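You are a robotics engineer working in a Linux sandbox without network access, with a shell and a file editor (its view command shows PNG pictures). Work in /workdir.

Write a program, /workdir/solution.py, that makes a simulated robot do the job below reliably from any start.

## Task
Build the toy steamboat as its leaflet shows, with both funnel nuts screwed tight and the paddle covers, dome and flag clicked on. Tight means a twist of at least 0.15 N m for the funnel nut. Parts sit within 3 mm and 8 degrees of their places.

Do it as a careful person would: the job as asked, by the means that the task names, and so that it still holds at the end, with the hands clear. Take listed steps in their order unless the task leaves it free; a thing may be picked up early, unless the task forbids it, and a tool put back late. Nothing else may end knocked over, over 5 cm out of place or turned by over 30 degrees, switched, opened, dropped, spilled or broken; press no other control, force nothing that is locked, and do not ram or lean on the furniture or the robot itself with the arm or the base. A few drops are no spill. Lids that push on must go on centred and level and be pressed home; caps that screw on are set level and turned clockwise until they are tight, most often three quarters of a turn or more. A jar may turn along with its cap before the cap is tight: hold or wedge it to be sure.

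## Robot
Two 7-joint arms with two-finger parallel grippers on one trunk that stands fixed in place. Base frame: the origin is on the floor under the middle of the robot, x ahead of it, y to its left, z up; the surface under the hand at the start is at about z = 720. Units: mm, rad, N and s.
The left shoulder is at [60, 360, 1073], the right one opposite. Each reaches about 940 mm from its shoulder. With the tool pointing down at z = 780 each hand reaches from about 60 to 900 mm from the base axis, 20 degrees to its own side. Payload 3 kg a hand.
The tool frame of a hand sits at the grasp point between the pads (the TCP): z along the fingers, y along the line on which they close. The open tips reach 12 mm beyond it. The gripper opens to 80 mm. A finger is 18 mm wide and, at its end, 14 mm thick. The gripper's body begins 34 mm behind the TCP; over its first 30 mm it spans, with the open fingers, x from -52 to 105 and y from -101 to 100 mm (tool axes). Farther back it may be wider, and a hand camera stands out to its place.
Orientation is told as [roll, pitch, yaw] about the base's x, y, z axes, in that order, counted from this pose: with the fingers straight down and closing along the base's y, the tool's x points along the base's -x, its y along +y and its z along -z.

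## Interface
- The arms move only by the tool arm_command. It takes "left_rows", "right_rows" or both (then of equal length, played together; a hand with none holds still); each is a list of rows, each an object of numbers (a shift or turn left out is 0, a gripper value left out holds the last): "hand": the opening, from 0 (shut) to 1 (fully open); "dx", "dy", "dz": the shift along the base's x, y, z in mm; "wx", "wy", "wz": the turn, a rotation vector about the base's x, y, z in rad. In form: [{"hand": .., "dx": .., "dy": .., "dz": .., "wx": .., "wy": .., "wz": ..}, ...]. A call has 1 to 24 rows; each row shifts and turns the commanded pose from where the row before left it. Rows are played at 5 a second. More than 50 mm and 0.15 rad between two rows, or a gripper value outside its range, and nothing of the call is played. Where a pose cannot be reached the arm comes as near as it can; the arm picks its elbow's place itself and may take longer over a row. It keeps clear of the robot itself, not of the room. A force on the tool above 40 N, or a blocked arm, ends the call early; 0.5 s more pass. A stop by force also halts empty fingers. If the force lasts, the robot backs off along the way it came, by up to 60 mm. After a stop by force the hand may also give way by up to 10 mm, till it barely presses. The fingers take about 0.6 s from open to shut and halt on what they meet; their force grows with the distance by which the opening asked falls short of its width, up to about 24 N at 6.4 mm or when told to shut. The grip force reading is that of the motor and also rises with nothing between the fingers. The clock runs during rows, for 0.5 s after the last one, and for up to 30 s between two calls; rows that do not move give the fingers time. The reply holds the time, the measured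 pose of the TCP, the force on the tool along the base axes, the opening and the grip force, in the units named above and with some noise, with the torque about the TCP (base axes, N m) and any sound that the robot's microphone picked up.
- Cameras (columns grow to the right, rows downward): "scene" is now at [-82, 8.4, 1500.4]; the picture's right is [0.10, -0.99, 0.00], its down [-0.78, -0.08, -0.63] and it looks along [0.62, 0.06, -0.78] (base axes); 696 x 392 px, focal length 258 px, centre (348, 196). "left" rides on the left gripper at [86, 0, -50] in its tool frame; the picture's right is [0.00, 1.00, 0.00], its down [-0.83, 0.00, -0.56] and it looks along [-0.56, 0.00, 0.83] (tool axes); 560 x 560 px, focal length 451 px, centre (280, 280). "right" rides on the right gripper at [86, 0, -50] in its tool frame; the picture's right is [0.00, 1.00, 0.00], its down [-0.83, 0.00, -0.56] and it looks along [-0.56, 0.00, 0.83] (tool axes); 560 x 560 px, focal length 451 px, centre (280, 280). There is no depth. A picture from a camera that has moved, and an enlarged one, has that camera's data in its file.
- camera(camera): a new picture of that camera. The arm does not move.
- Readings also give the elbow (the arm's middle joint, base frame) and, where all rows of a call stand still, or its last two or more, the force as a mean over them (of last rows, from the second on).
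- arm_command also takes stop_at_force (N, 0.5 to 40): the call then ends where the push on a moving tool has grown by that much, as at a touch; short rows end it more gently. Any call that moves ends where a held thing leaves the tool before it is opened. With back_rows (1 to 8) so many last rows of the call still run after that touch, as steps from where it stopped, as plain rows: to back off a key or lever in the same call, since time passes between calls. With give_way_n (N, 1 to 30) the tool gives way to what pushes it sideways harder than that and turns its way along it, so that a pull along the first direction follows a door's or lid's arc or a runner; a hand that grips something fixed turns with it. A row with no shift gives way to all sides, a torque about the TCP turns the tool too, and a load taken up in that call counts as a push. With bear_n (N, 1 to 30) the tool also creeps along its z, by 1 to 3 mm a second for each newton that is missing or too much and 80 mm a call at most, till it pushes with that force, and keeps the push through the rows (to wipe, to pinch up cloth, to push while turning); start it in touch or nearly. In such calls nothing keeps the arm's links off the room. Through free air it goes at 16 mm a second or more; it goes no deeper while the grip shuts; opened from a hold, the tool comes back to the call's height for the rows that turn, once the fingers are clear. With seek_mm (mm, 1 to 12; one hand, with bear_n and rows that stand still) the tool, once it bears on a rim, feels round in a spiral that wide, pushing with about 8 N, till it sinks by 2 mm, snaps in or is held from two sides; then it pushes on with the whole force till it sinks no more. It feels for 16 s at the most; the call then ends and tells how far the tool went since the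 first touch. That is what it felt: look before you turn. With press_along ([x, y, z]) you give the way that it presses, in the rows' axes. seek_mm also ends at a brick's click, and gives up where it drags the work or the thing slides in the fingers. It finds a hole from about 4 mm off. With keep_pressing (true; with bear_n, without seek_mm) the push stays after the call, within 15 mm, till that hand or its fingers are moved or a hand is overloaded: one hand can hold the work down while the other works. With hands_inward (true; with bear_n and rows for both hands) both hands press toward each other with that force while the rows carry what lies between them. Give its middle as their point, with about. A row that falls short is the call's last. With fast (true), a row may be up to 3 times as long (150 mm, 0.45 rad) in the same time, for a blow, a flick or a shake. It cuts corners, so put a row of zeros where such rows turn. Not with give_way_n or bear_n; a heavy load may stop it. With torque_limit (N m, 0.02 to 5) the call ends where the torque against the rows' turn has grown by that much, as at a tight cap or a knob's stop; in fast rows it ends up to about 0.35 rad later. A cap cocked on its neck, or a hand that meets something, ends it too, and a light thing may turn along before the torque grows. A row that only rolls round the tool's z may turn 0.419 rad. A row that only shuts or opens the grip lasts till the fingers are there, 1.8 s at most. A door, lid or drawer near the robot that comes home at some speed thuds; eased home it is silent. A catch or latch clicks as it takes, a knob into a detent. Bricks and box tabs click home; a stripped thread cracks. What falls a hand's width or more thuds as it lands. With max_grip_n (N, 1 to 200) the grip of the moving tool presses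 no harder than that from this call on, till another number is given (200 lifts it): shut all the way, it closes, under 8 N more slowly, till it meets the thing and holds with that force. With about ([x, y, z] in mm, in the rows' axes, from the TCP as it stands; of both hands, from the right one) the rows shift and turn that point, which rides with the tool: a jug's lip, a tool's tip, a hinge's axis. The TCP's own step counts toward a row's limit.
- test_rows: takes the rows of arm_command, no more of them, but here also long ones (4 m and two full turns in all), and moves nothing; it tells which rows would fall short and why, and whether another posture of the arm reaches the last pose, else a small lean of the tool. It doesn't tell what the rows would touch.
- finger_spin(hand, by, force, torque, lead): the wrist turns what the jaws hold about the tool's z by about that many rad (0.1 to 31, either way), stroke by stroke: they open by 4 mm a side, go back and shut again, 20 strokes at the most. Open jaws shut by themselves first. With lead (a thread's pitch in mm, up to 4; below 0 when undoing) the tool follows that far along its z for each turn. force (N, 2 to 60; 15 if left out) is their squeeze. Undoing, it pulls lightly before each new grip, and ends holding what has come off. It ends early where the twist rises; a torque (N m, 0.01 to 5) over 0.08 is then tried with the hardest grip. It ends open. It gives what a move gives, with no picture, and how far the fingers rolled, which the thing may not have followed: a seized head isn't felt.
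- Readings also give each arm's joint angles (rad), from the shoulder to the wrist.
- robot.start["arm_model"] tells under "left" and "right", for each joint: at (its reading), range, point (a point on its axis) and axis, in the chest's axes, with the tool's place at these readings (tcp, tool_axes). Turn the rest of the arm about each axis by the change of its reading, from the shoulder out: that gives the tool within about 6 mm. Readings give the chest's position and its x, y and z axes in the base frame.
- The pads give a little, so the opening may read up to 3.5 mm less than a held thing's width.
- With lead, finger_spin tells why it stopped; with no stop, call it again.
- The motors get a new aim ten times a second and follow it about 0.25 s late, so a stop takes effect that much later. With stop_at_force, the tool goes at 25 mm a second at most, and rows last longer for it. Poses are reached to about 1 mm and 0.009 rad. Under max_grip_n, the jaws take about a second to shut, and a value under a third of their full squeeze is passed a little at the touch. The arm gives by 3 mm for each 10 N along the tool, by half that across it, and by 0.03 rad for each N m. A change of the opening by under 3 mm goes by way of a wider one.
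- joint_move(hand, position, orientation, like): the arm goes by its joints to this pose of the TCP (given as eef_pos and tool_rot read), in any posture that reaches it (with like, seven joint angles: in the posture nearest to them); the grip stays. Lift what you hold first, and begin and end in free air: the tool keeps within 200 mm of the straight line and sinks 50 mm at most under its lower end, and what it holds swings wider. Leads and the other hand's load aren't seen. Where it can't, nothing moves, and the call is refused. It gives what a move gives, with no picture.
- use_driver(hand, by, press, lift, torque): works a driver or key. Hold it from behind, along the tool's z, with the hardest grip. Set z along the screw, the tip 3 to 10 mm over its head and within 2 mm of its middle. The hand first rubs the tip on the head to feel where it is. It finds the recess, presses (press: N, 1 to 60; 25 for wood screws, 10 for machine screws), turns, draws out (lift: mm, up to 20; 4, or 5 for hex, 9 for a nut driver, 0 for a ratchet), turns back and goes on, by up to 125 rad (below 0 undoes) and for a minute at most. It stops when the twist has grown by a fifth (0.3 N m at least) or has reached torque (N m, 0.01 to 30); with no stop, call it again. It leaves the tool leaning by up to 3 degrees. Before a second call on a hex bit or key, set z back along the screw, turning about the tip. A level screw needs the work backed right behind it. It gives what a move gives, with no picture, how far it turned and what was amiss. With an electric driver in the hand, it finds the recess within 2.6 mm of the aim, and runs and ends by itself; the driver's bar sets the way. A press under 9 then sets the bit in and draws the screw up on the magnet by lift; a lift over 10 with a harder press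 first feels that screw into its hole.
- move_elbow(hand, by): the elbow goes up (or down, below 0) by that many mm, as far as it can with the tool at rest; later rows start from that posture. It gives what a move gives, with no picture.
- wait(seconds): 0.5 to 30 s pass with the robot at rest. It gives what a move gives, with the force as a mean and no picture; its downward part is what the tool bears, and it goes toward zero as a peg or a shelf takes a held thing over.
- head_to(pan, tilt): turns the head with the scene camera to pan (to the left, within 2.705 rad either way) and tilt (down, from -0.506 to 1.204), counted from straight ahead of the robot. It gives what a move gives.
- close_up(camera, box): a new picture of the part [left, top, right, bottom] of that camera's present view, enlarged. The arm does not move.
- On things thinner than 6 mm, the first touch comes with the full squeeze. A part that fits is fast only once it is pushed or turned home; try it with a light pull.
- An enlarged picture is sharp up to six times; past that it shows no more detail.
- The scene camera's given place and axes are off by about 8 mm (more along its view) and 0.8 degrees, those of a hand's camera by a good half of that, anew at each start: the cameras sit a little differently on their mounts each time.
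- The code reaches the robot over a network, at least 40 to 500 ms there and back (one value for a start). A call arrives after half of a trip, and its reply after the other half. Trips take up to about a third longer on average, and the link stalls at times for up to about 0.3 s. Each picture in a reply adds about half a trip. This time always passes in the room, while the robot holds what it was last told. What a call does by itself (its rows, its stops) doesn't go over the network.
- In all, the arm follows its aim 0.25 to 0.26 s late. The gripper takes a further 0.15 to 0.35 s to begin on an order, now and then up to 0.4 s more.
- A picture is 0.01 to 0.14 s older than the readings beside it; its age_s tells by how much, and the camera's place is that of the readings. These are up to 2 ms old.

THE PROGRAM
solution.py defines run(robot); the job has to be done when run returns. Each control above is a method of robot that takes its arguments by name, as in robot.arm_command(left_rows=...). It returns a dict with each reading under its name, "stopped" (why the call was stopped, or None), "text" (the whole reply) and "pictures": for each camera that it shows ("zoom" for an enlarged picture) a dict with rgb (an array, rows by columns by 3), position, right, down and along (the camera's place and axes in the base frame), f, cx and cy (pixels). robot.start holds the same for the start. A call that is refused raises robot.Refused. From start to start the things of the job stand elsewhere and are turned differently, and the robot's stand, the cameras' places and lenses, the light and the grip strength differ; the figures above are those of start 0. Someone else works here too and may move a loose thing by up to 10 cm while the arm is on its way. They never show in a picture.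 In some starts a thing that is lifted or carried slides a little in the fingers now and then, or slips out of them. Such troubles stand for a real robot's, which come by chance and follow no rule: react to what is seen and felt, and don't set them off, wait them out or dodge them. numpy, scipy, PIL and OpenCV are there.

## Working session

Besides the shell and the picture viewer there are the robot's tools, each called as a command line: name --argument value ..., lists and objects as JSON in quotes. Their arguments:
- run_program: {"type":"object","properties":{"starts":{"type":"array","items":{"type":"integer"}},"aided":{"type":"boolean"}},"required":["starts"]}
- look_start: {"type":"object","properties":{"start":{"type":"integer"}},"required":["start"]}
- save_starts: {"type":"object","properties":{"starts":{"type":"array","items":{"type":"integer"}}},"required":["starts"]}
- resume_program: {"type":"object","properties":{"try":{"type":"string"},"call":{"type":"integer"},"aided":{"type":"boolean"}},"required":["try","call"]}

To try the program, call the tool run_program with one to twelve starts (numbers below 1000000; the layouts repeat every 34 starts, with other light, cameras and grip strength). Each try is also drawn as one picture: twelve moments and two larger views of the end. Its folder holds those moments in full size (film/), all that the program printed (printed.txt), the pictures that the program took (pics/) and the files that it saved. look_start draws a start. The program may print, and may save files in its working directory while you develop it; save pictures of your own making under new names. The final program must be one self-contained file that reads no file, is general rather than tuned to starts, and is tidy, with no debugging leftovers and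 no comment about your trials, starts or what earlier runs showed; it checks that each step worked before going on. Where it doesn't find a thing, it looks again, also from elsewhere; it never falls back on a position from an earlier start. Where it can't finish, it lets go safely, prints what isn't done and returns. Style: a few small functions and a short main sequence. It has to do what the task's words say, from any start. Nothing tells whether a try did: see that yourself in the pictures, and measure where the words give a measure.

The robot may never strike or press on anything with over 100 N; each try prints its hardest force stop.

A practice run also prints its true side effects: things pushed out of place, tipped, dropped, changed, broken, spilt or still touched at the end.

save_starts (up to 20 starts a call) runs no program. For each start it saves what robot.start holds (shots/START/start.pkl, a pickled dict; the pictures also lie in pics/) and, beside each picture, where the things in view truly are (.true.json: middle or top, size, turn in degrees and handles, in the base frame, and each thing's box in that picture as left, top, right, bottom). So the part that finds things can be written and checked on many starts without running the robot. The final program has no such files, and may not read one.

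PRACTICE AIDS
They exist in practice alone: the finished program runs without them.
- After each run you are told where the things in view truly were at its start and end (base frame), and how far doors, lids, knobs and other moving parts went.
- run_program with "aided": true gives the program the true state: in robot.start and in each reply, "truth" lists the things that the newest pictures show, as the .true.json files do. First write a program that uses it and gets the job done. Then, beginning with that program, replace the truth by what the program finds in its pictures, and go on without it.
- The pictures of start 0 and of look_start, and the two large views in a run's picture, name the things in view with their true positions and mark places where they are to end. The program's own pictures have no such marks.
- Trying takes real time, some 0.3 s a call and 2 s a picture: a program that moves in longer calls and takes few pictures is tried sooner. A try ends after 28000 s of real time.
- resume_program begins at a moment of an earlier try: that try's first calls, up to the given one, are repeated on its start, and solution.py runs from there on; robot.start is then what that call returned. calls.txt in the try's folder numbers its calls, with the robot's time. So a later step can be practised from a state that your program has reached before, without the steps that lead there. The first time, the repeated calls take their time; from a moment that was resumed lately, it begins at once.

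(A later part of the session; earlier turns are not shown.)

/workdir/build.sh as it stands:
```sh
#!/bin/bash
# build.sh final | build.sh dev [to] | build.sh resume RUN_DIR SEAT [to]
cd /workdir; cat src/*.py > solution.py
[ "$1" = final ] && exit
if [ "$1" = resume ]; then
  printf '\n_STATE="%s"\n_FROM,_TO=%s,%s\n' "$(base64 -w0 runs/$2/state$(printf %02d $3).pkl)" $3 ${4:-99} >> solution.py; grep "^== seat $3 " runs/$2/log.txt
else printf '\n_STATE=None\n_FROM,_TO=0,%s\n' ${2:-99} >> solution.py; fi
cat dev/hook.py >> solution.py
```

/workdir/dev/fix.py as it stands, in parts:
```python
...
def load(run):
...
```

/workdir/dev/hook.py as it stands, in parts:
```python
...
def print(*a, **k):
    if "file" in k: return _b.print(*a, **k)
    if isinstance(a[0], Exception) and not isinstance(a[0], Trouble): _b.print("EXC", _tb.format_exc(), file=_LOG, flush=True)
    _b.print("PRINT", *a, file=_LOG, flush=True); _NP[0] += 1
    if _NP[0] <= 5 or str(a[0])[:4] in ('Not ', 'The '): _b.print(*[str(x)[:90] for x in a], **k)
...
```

View /workdir/m.png

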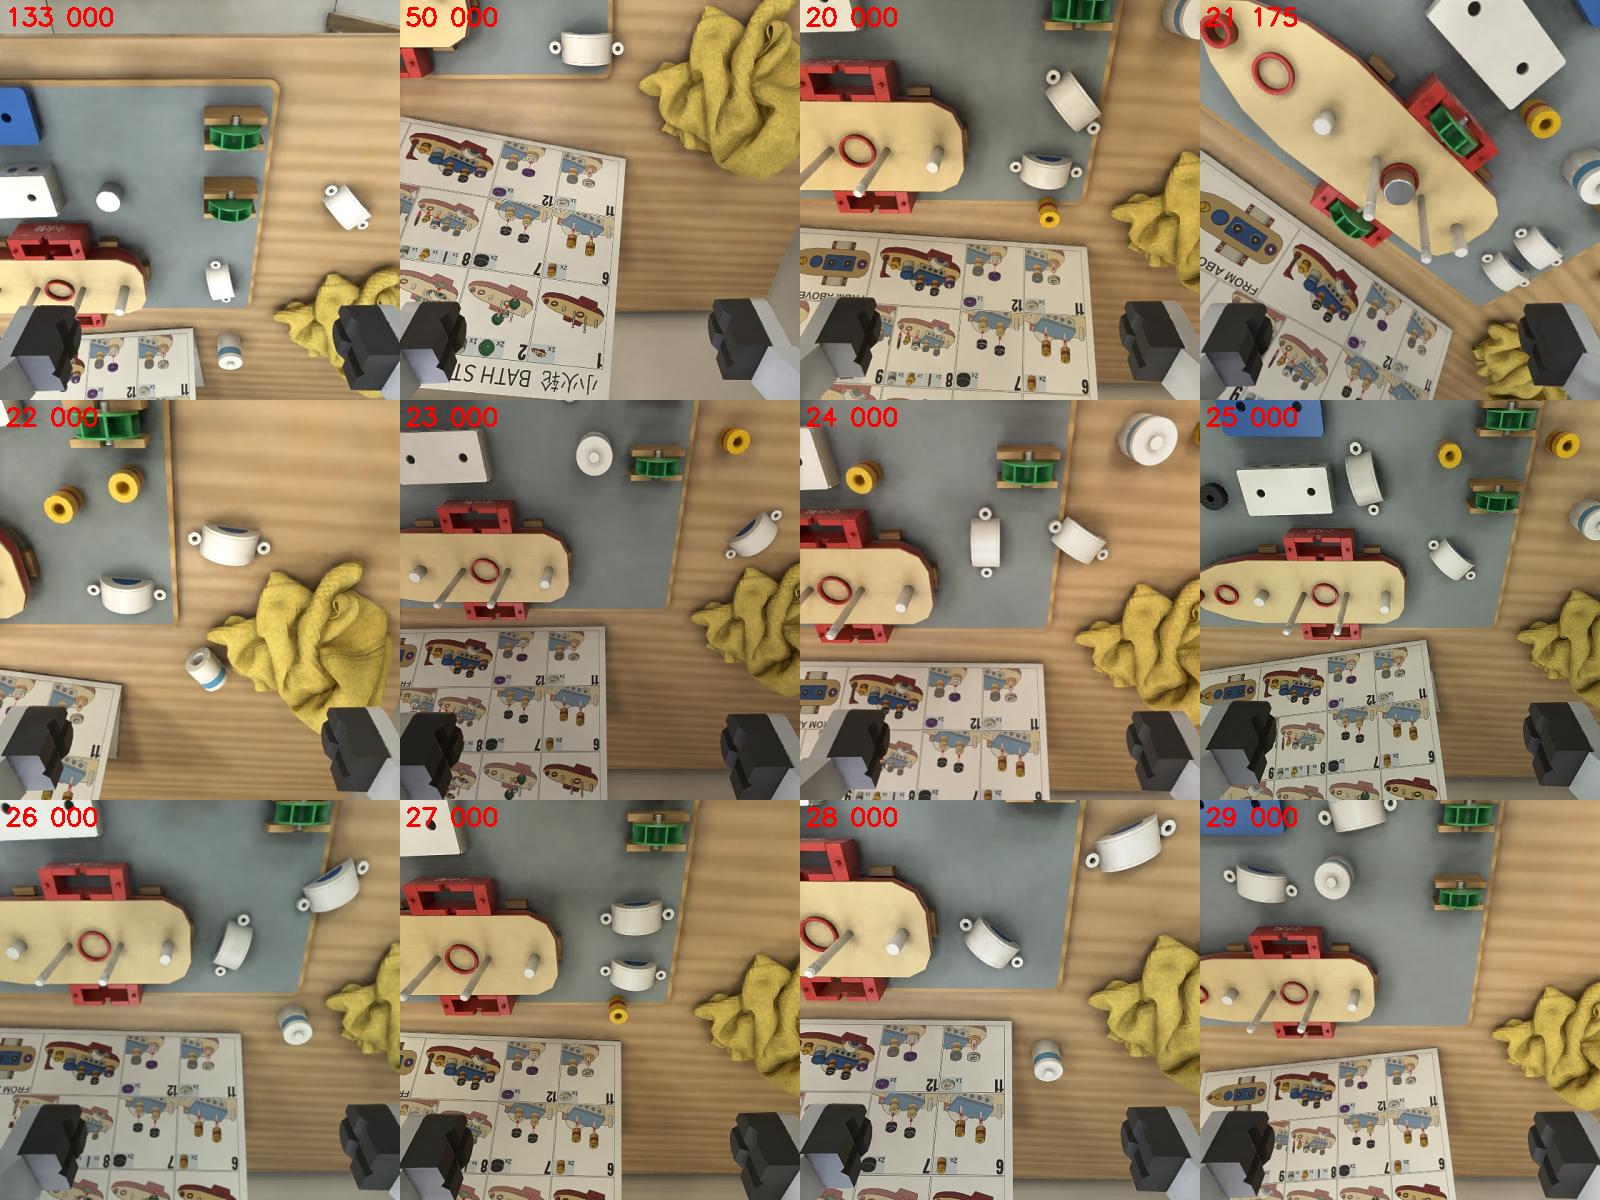

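```bash
cd /workdir; python - <<'E'
import cv2,glob,json,numpy as np
HULL={133:(728,95),50:(528,95),20:(678,95),21:(678,45),22:(578,95),23:(728,145),24:(678,45),25:(678,145),26:(578,95),27:(578,-5),28:(578,95),29:(628,95)}
ims=[]
for s,(hx,hy) in HULL.items():
    best=(-1,None)
    for f in sorted(glob.glob(f'runs/028_start{s}/pics/*_left.png')+glob.glob(f'runs/028_start{s}/pics/*_right.png'))[:75]:
        j=json.load(open(f[:-4]+'.json')); p=np.array(j['position']); A=np.array([j['right'],j['down'],j['along']])
        im=cv2.imread(f); hsv=cv2.cvtColor(im,cv2.COLOR_BGR2HSV); g=(abs(hsv[...,0].astype(int)-68)<20)&(hsv[...,1]>80); sc=[]
        for dx in (66,-66):
            q=A@(np.array([hx+dx,hy,772])-p); u=(q[:2]/q[2]*j['f']+280).astype(int)
            sc.append(g[u[1]-15:u[1]+15,u[0]-15:u[0]+15].mean() if q[2]>0 and (u>15).all() and (u<545).all() else 0)
        best=max(best,(min(sc)*5+sum(sc),f))
    im=cv2.resize(cv2.imread(best[1]),(360,360),interpolation=cv2.INTER_AREA); cv2.putText(im,'%d %s'%(s,best[1].split('/')[-1][:3]),(5,25),0,.8,(0,0,255),2); ims.append(im)
for n in ('170_left','173_left','200_left','204_left'):
    im=cv2.resize(cv2.imread(f'runs/028_start26/pics/{n}.png'),(360,360),interpolation=cv2.INTER_AREA); cv2.putText(im,'26 '+n,(5,25),0,.8,(0,0,255),2); ims.append(im)
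cv2.imwrite('m.png',np.vstack([np.hstack(ims[i:i+4]) for i in (0,4,8,12)]))
E
sed -n 158,182p runs/028_start26/calls.txt | tr '\n' ';'
```

```text
158 187.0 s arm_command;159 188.6 s arm_command;160 190.8 s arm_command;161 193.2 s arm_command;162 193.3 s test_rows;163 196.7 s arm_command;164 198.2 s joint_move;165 198.3 s camera;166 198.4 s close_up;167 198.5 s close_up;168 198.6 s close_up;169 198.7 s close_up;170 198.8 s close_up;171 198.8 s close_up;172 204.2 s test_rows;173 204.3 s test_rows;174 207.7 s arm_command;175 207.7 s camera;176 207.8 s test_rows;177 210.2 s arm_command;178 210.3 s camera;179 210.7 s test_rows;180 212.0 s arm_command;181 213.6 s arm_command;182 215.8 s arm_command;
```

View /workdir/m.png

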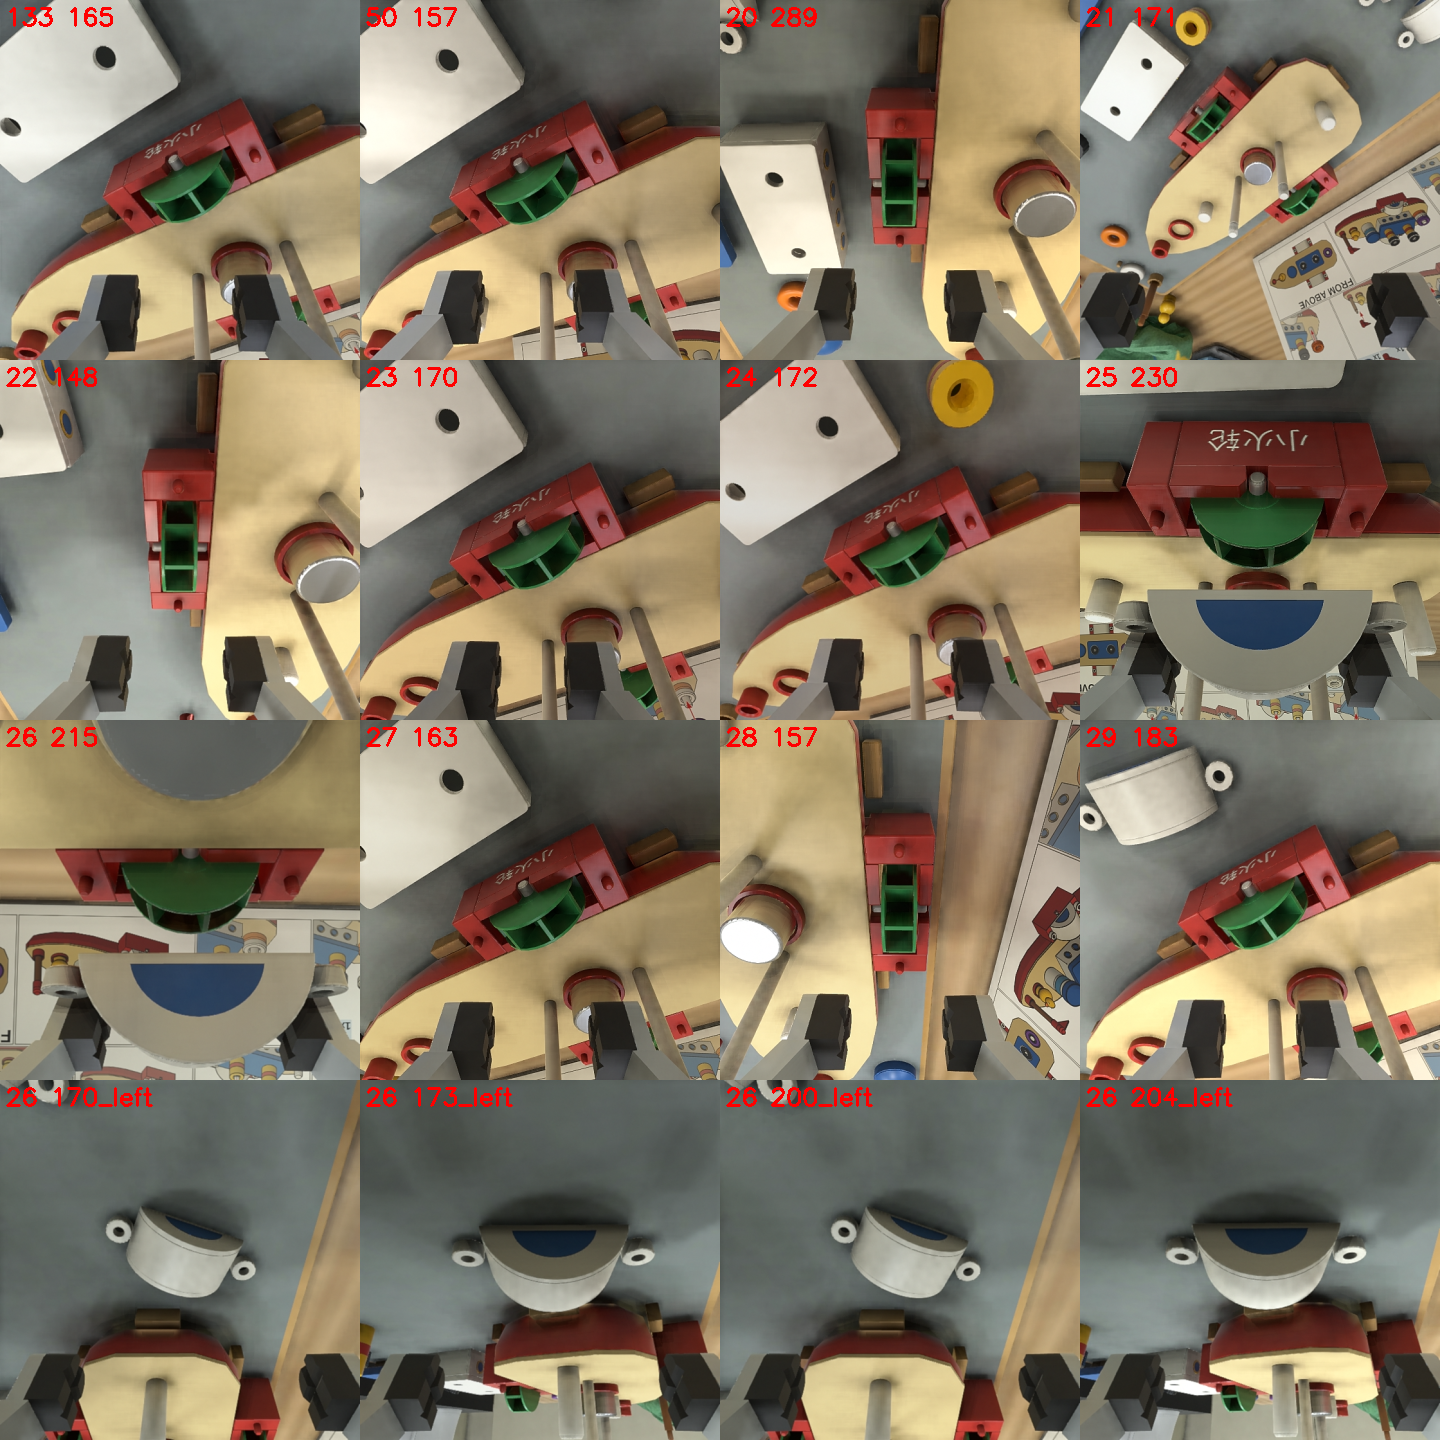

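```bash
cd /workdir; sed -n 144,162p runs/028_start26/calls.txt | tr '\n' ';'; echo; grep finger_spin runs/028_start26/calls.txt | tr '\n' ';'; echo; for s in 133 50 20 21 22 23 24 25 27 28 29; do echo -n "$s:$(grep -c finger_spin runs/028_start$s/calls.txt) "; done
cat > solution.py <<'E'
def run(robot):
    s = robot.start
    print(s["stopped"], s["left_eef_pos"], s["left_tool_rot"], s["left_force"], s["left_opening"])
E
```

```text
144 173.0 s test_rows;145 173.1 s test_rows;146 175.9 s arm_command;147 175.9 s camera;148 176.0 s test_rows;149 178.4 s arm_command;150 178.5 s camera;151 178.8 s test_rows;152 180.2 s arm_command;153 181.8 s arm_command;154 182.6 s arm_command;155 184.7 s arm_command;156 185.5 s arm_command;157 186.3 s arm_command;158 187.0 s arm_command;159 188.6 s arm_command;160 190.8 s arm_command;161 193.2 s arm_command;162 193.3 s test_rows;
372 517.3 s finger_spin;373 581.3 s finger_spin;374 615.8 s finger_spin;400 712.6 s finger_spin;401 777.6 s finger_spin;402 813.3 s finger_spin;
133:6 50:6 20:6 21:6 22:6 23:6 24:6 25:6 27:6 28:6 29:6 
```

resume_program --try "028_start26" --call 159

```text
start 26: the program ran to its end; ended at 189 s after 0 calls; force stops 1, the hardest at 40 N; side effects: boat cover1 is still touched; picture: runs/029_start26/film.png
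truly, at the start (base frame, mm): ballast weight middle [498.0, -353.0, 731.0], turned 11.0 degrees; steamboat cabin middle [445.0, 65.0, 743.0], turned -88.0 degrees; cabin roof middle [361.0, 60.0, 741.0], turned -90.0 degrees; steamboat funnel middle [423.0, 200.0, 746.0], turned 127.0 degrees; paddle wheel middle [450.0, 306.0, 759.0], turned -90.0 degrees; steamboat funnel middle [313.0, 159.0, 737.0], turned 68.0 degrees; paddle wheel middle [370.0, 306.0, 759.0], turned -90.0 degrees; steamboat wheelhouse middle [709.0, 344.0, 744.0], turned 74.0 degrees; steamboat mast middle [630.0, -190.0, 768.0], turned -90.0 degrees; orange lifebuoy middle [542.0, -195.0, 734.0], turned -152.0 degrees; white lifebuoy middle [458.0, -236.0, 732.0], turned -162.0 degrees; purple lifebuoy middle [419.0, -325.0, 725.0], turned -18.0 degrees; duck captain middle [518.0, -302.0, 741.0], turned 80.0 degrees; funnel nut middle [318.0, -67.0, 732.0], turned 137.0 degrees; paddle cover middle [523.0, 361.0, 739.0], turned 121.0 degrees; funnel nut middle [360.0, 149.0, 736.0], turned -14.0 degrees
truly, at the end (base frame, mm): ballast weight middle [578.0, 95.0, 776.0], turned 83.0 degrees; steamboat cabin middle [445.0, 65.0, 743.0], turned -88.0 degrees; cabin roof middle [361.0, 60.0, 741.0], turned -90.0 degrees; steamboat funnel middle [423.0, 200.0, 746.0], turned 127.0 degrees; paddle wheel middle [644.0, 96.0, 759.0], turned -90.0 degrees; steamboat funnel middle [313.0, 159.0, 737.0], turned 68.0 degrees; paddle wheel middle [513.0, 95.0, 759.0], turned -90.0 degrees; steamboat wheelhouse middle [709.0, 344.0, 744.0], turned 74.0 degrees; steamboat mast middle [630.0, -190.0, 768.0], turned -90.0 degrees; orange lifebuoy middle [542.0, -195.0, 734.0], turned -152.0 degrees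; white lifebuoy middle [458.0, -236.0, 732.0], turned -162.0 degrees; purple lifebuoy middle [419.0, -325.0, 725.0], turned -18.0 degrees; duck captain middle [518.0, -302.0, 741.0], turned 80.0 degrees; funnel nut middle [318.0, -67.0, 732.0], turned 137.0 degrees; paddle cover middle [523.0, 361.0, 739.0], turned 121.0 degrees; funnel nut middle [360.0, 149.0, 736.0], turned -14.0 degrees
stopped in row 1 (left hand): the force on the tool passed its limit at 40 N (the readings are from after the stop); the commanded pose is now the measured one [589.8, 239.2, 753.5] [0.003, -0.431, -1.923] [0.4, -1.5, 6.1] 48.5
```

resume_program --try "028_start26" --call 158

```text
start 26: the program ran to its end; ended at 187 s after 0 calls; force stops 0; side effects: none; picture: runs/030_start26/film.png
truly, at the start (base frame, mm): ballast weight middle [498.0, -353.0, 731.0], turned 11.0 degrees; steamboat cabin middle [445.0, 65.0, 743.0], turned -88.0 degrees; cabin roof middle [361.0, 60.0, 741.0], turned -90.0 degrees; steamboat funnel middle [423.0, 200.0, 746.0], turned 127.0 degrees; paddle wheel middle [450.0, 306.0, 759.0], turned -90.0 degrees; steamboat funnel middle [313.0, 159.0, 737.0], turned 68.0 degrees; paddle wheel middle [370.0, 306.0, 759.0], turned -90.0 degrees; steamboat wheelhouse middle [709.0, 344.0, 744.0], turned 74.0 degrees; steamboat mast middle [630.0, -190.0, 768.0], turned -90.0 degrees; orange lifebuoy middle [542.0, -195.0, 734.0], turned -152.0 degrees; white lifebuoy middle [458.0, -236.0, 732.0], turned -162.0 degrees; purple lifebuoy middle [419.0, -325.0, 725.0], turned -18.0 degrees; duck captain middle [518.0, -302.0, 741.0], turned 80.0 degrees; funnel nut middle [318.0, -67.0, 732.0], turned 137.0 degrees; paddle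 cover middle [523.0, 361.0, 739.0], turned 121.0 degrees; funnel nut middle [360.0, 149.0, 736.0], turned -14.0 degrees
truly, at the end (base frame, mm): ballast weight middle [578.0, 95.0, 776.0], turned 83.0 degrees; steamboat cabin middle [445.0, 65.0, 743.0], turned -88.0 degrees; cabin roof middle [361.0, 60.0, 741.0], turned -90.0 degrees; steamboat funnel middle [423.0, 200.0, 746.0], turned 127.0 degrees; paddle wheel middle [644.0, 96.0, 759.0], turned -90.0 degrees; steamboat funnel middle [313.0, 159.0, 737.0], turned 68.0 degrees; paddle wheel middle [513.0, 95.0, 759.0], turned -90.0 degrees; steamboat wheelhouse middle [709.0, 344.0, 744.0], turned 74.0 degrees; steamboat mast middle [630.0, -190.0, 768.0], turned -90.0 degrees; orange lifebuoy middle [542.0, -195.0, 734.0], turned -152.0 degrees; white lifebuoy middle [458.0, -236.0, 732.0], turned -162.0 degrees; purple lifebuoy middle [419.0, -325.0, 725.0], turned -18.0 degrees; duck captain middle [518.0, -302.0, 741.0], turned 80.0 degrees; funnel nut middle [318.0, -67.0, 732.0], turned 137.0 degrees; paddle cover middle [523.0, 361.0, 739.0], turned 121.0 degrees; funnel nut middle [360.0, 149.0, 736.0], turned -14.0 degrees
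None [589.3, 237.2, 746.7] [0.0, -0.436, -1.923] [0.7, -1.1, 0.2] 75.3
```

```bash
cd /workdir; ./build.sh final; md5sum solution.py; ls runs/030_start26/pics runs/029_start26/pics runs/030_start26/film 2>/dev/null | tail -20
```

```text
f8f32d14cb2a606ddb675b3ac5b96af7  solution.py
runs/030_start26/film:
00_0s.png
01_14s.png
02_36s.png
03_52s.png
04_65s.png
05_78s.png
06_97s.png
07_110s.png
08_125s.png
09_141s.png
10_171s.png
11_187s.png
```

```bash
cd /workdir; cmp solution.py /tmp/solution_v7.py && echo same
```

```text
same
```

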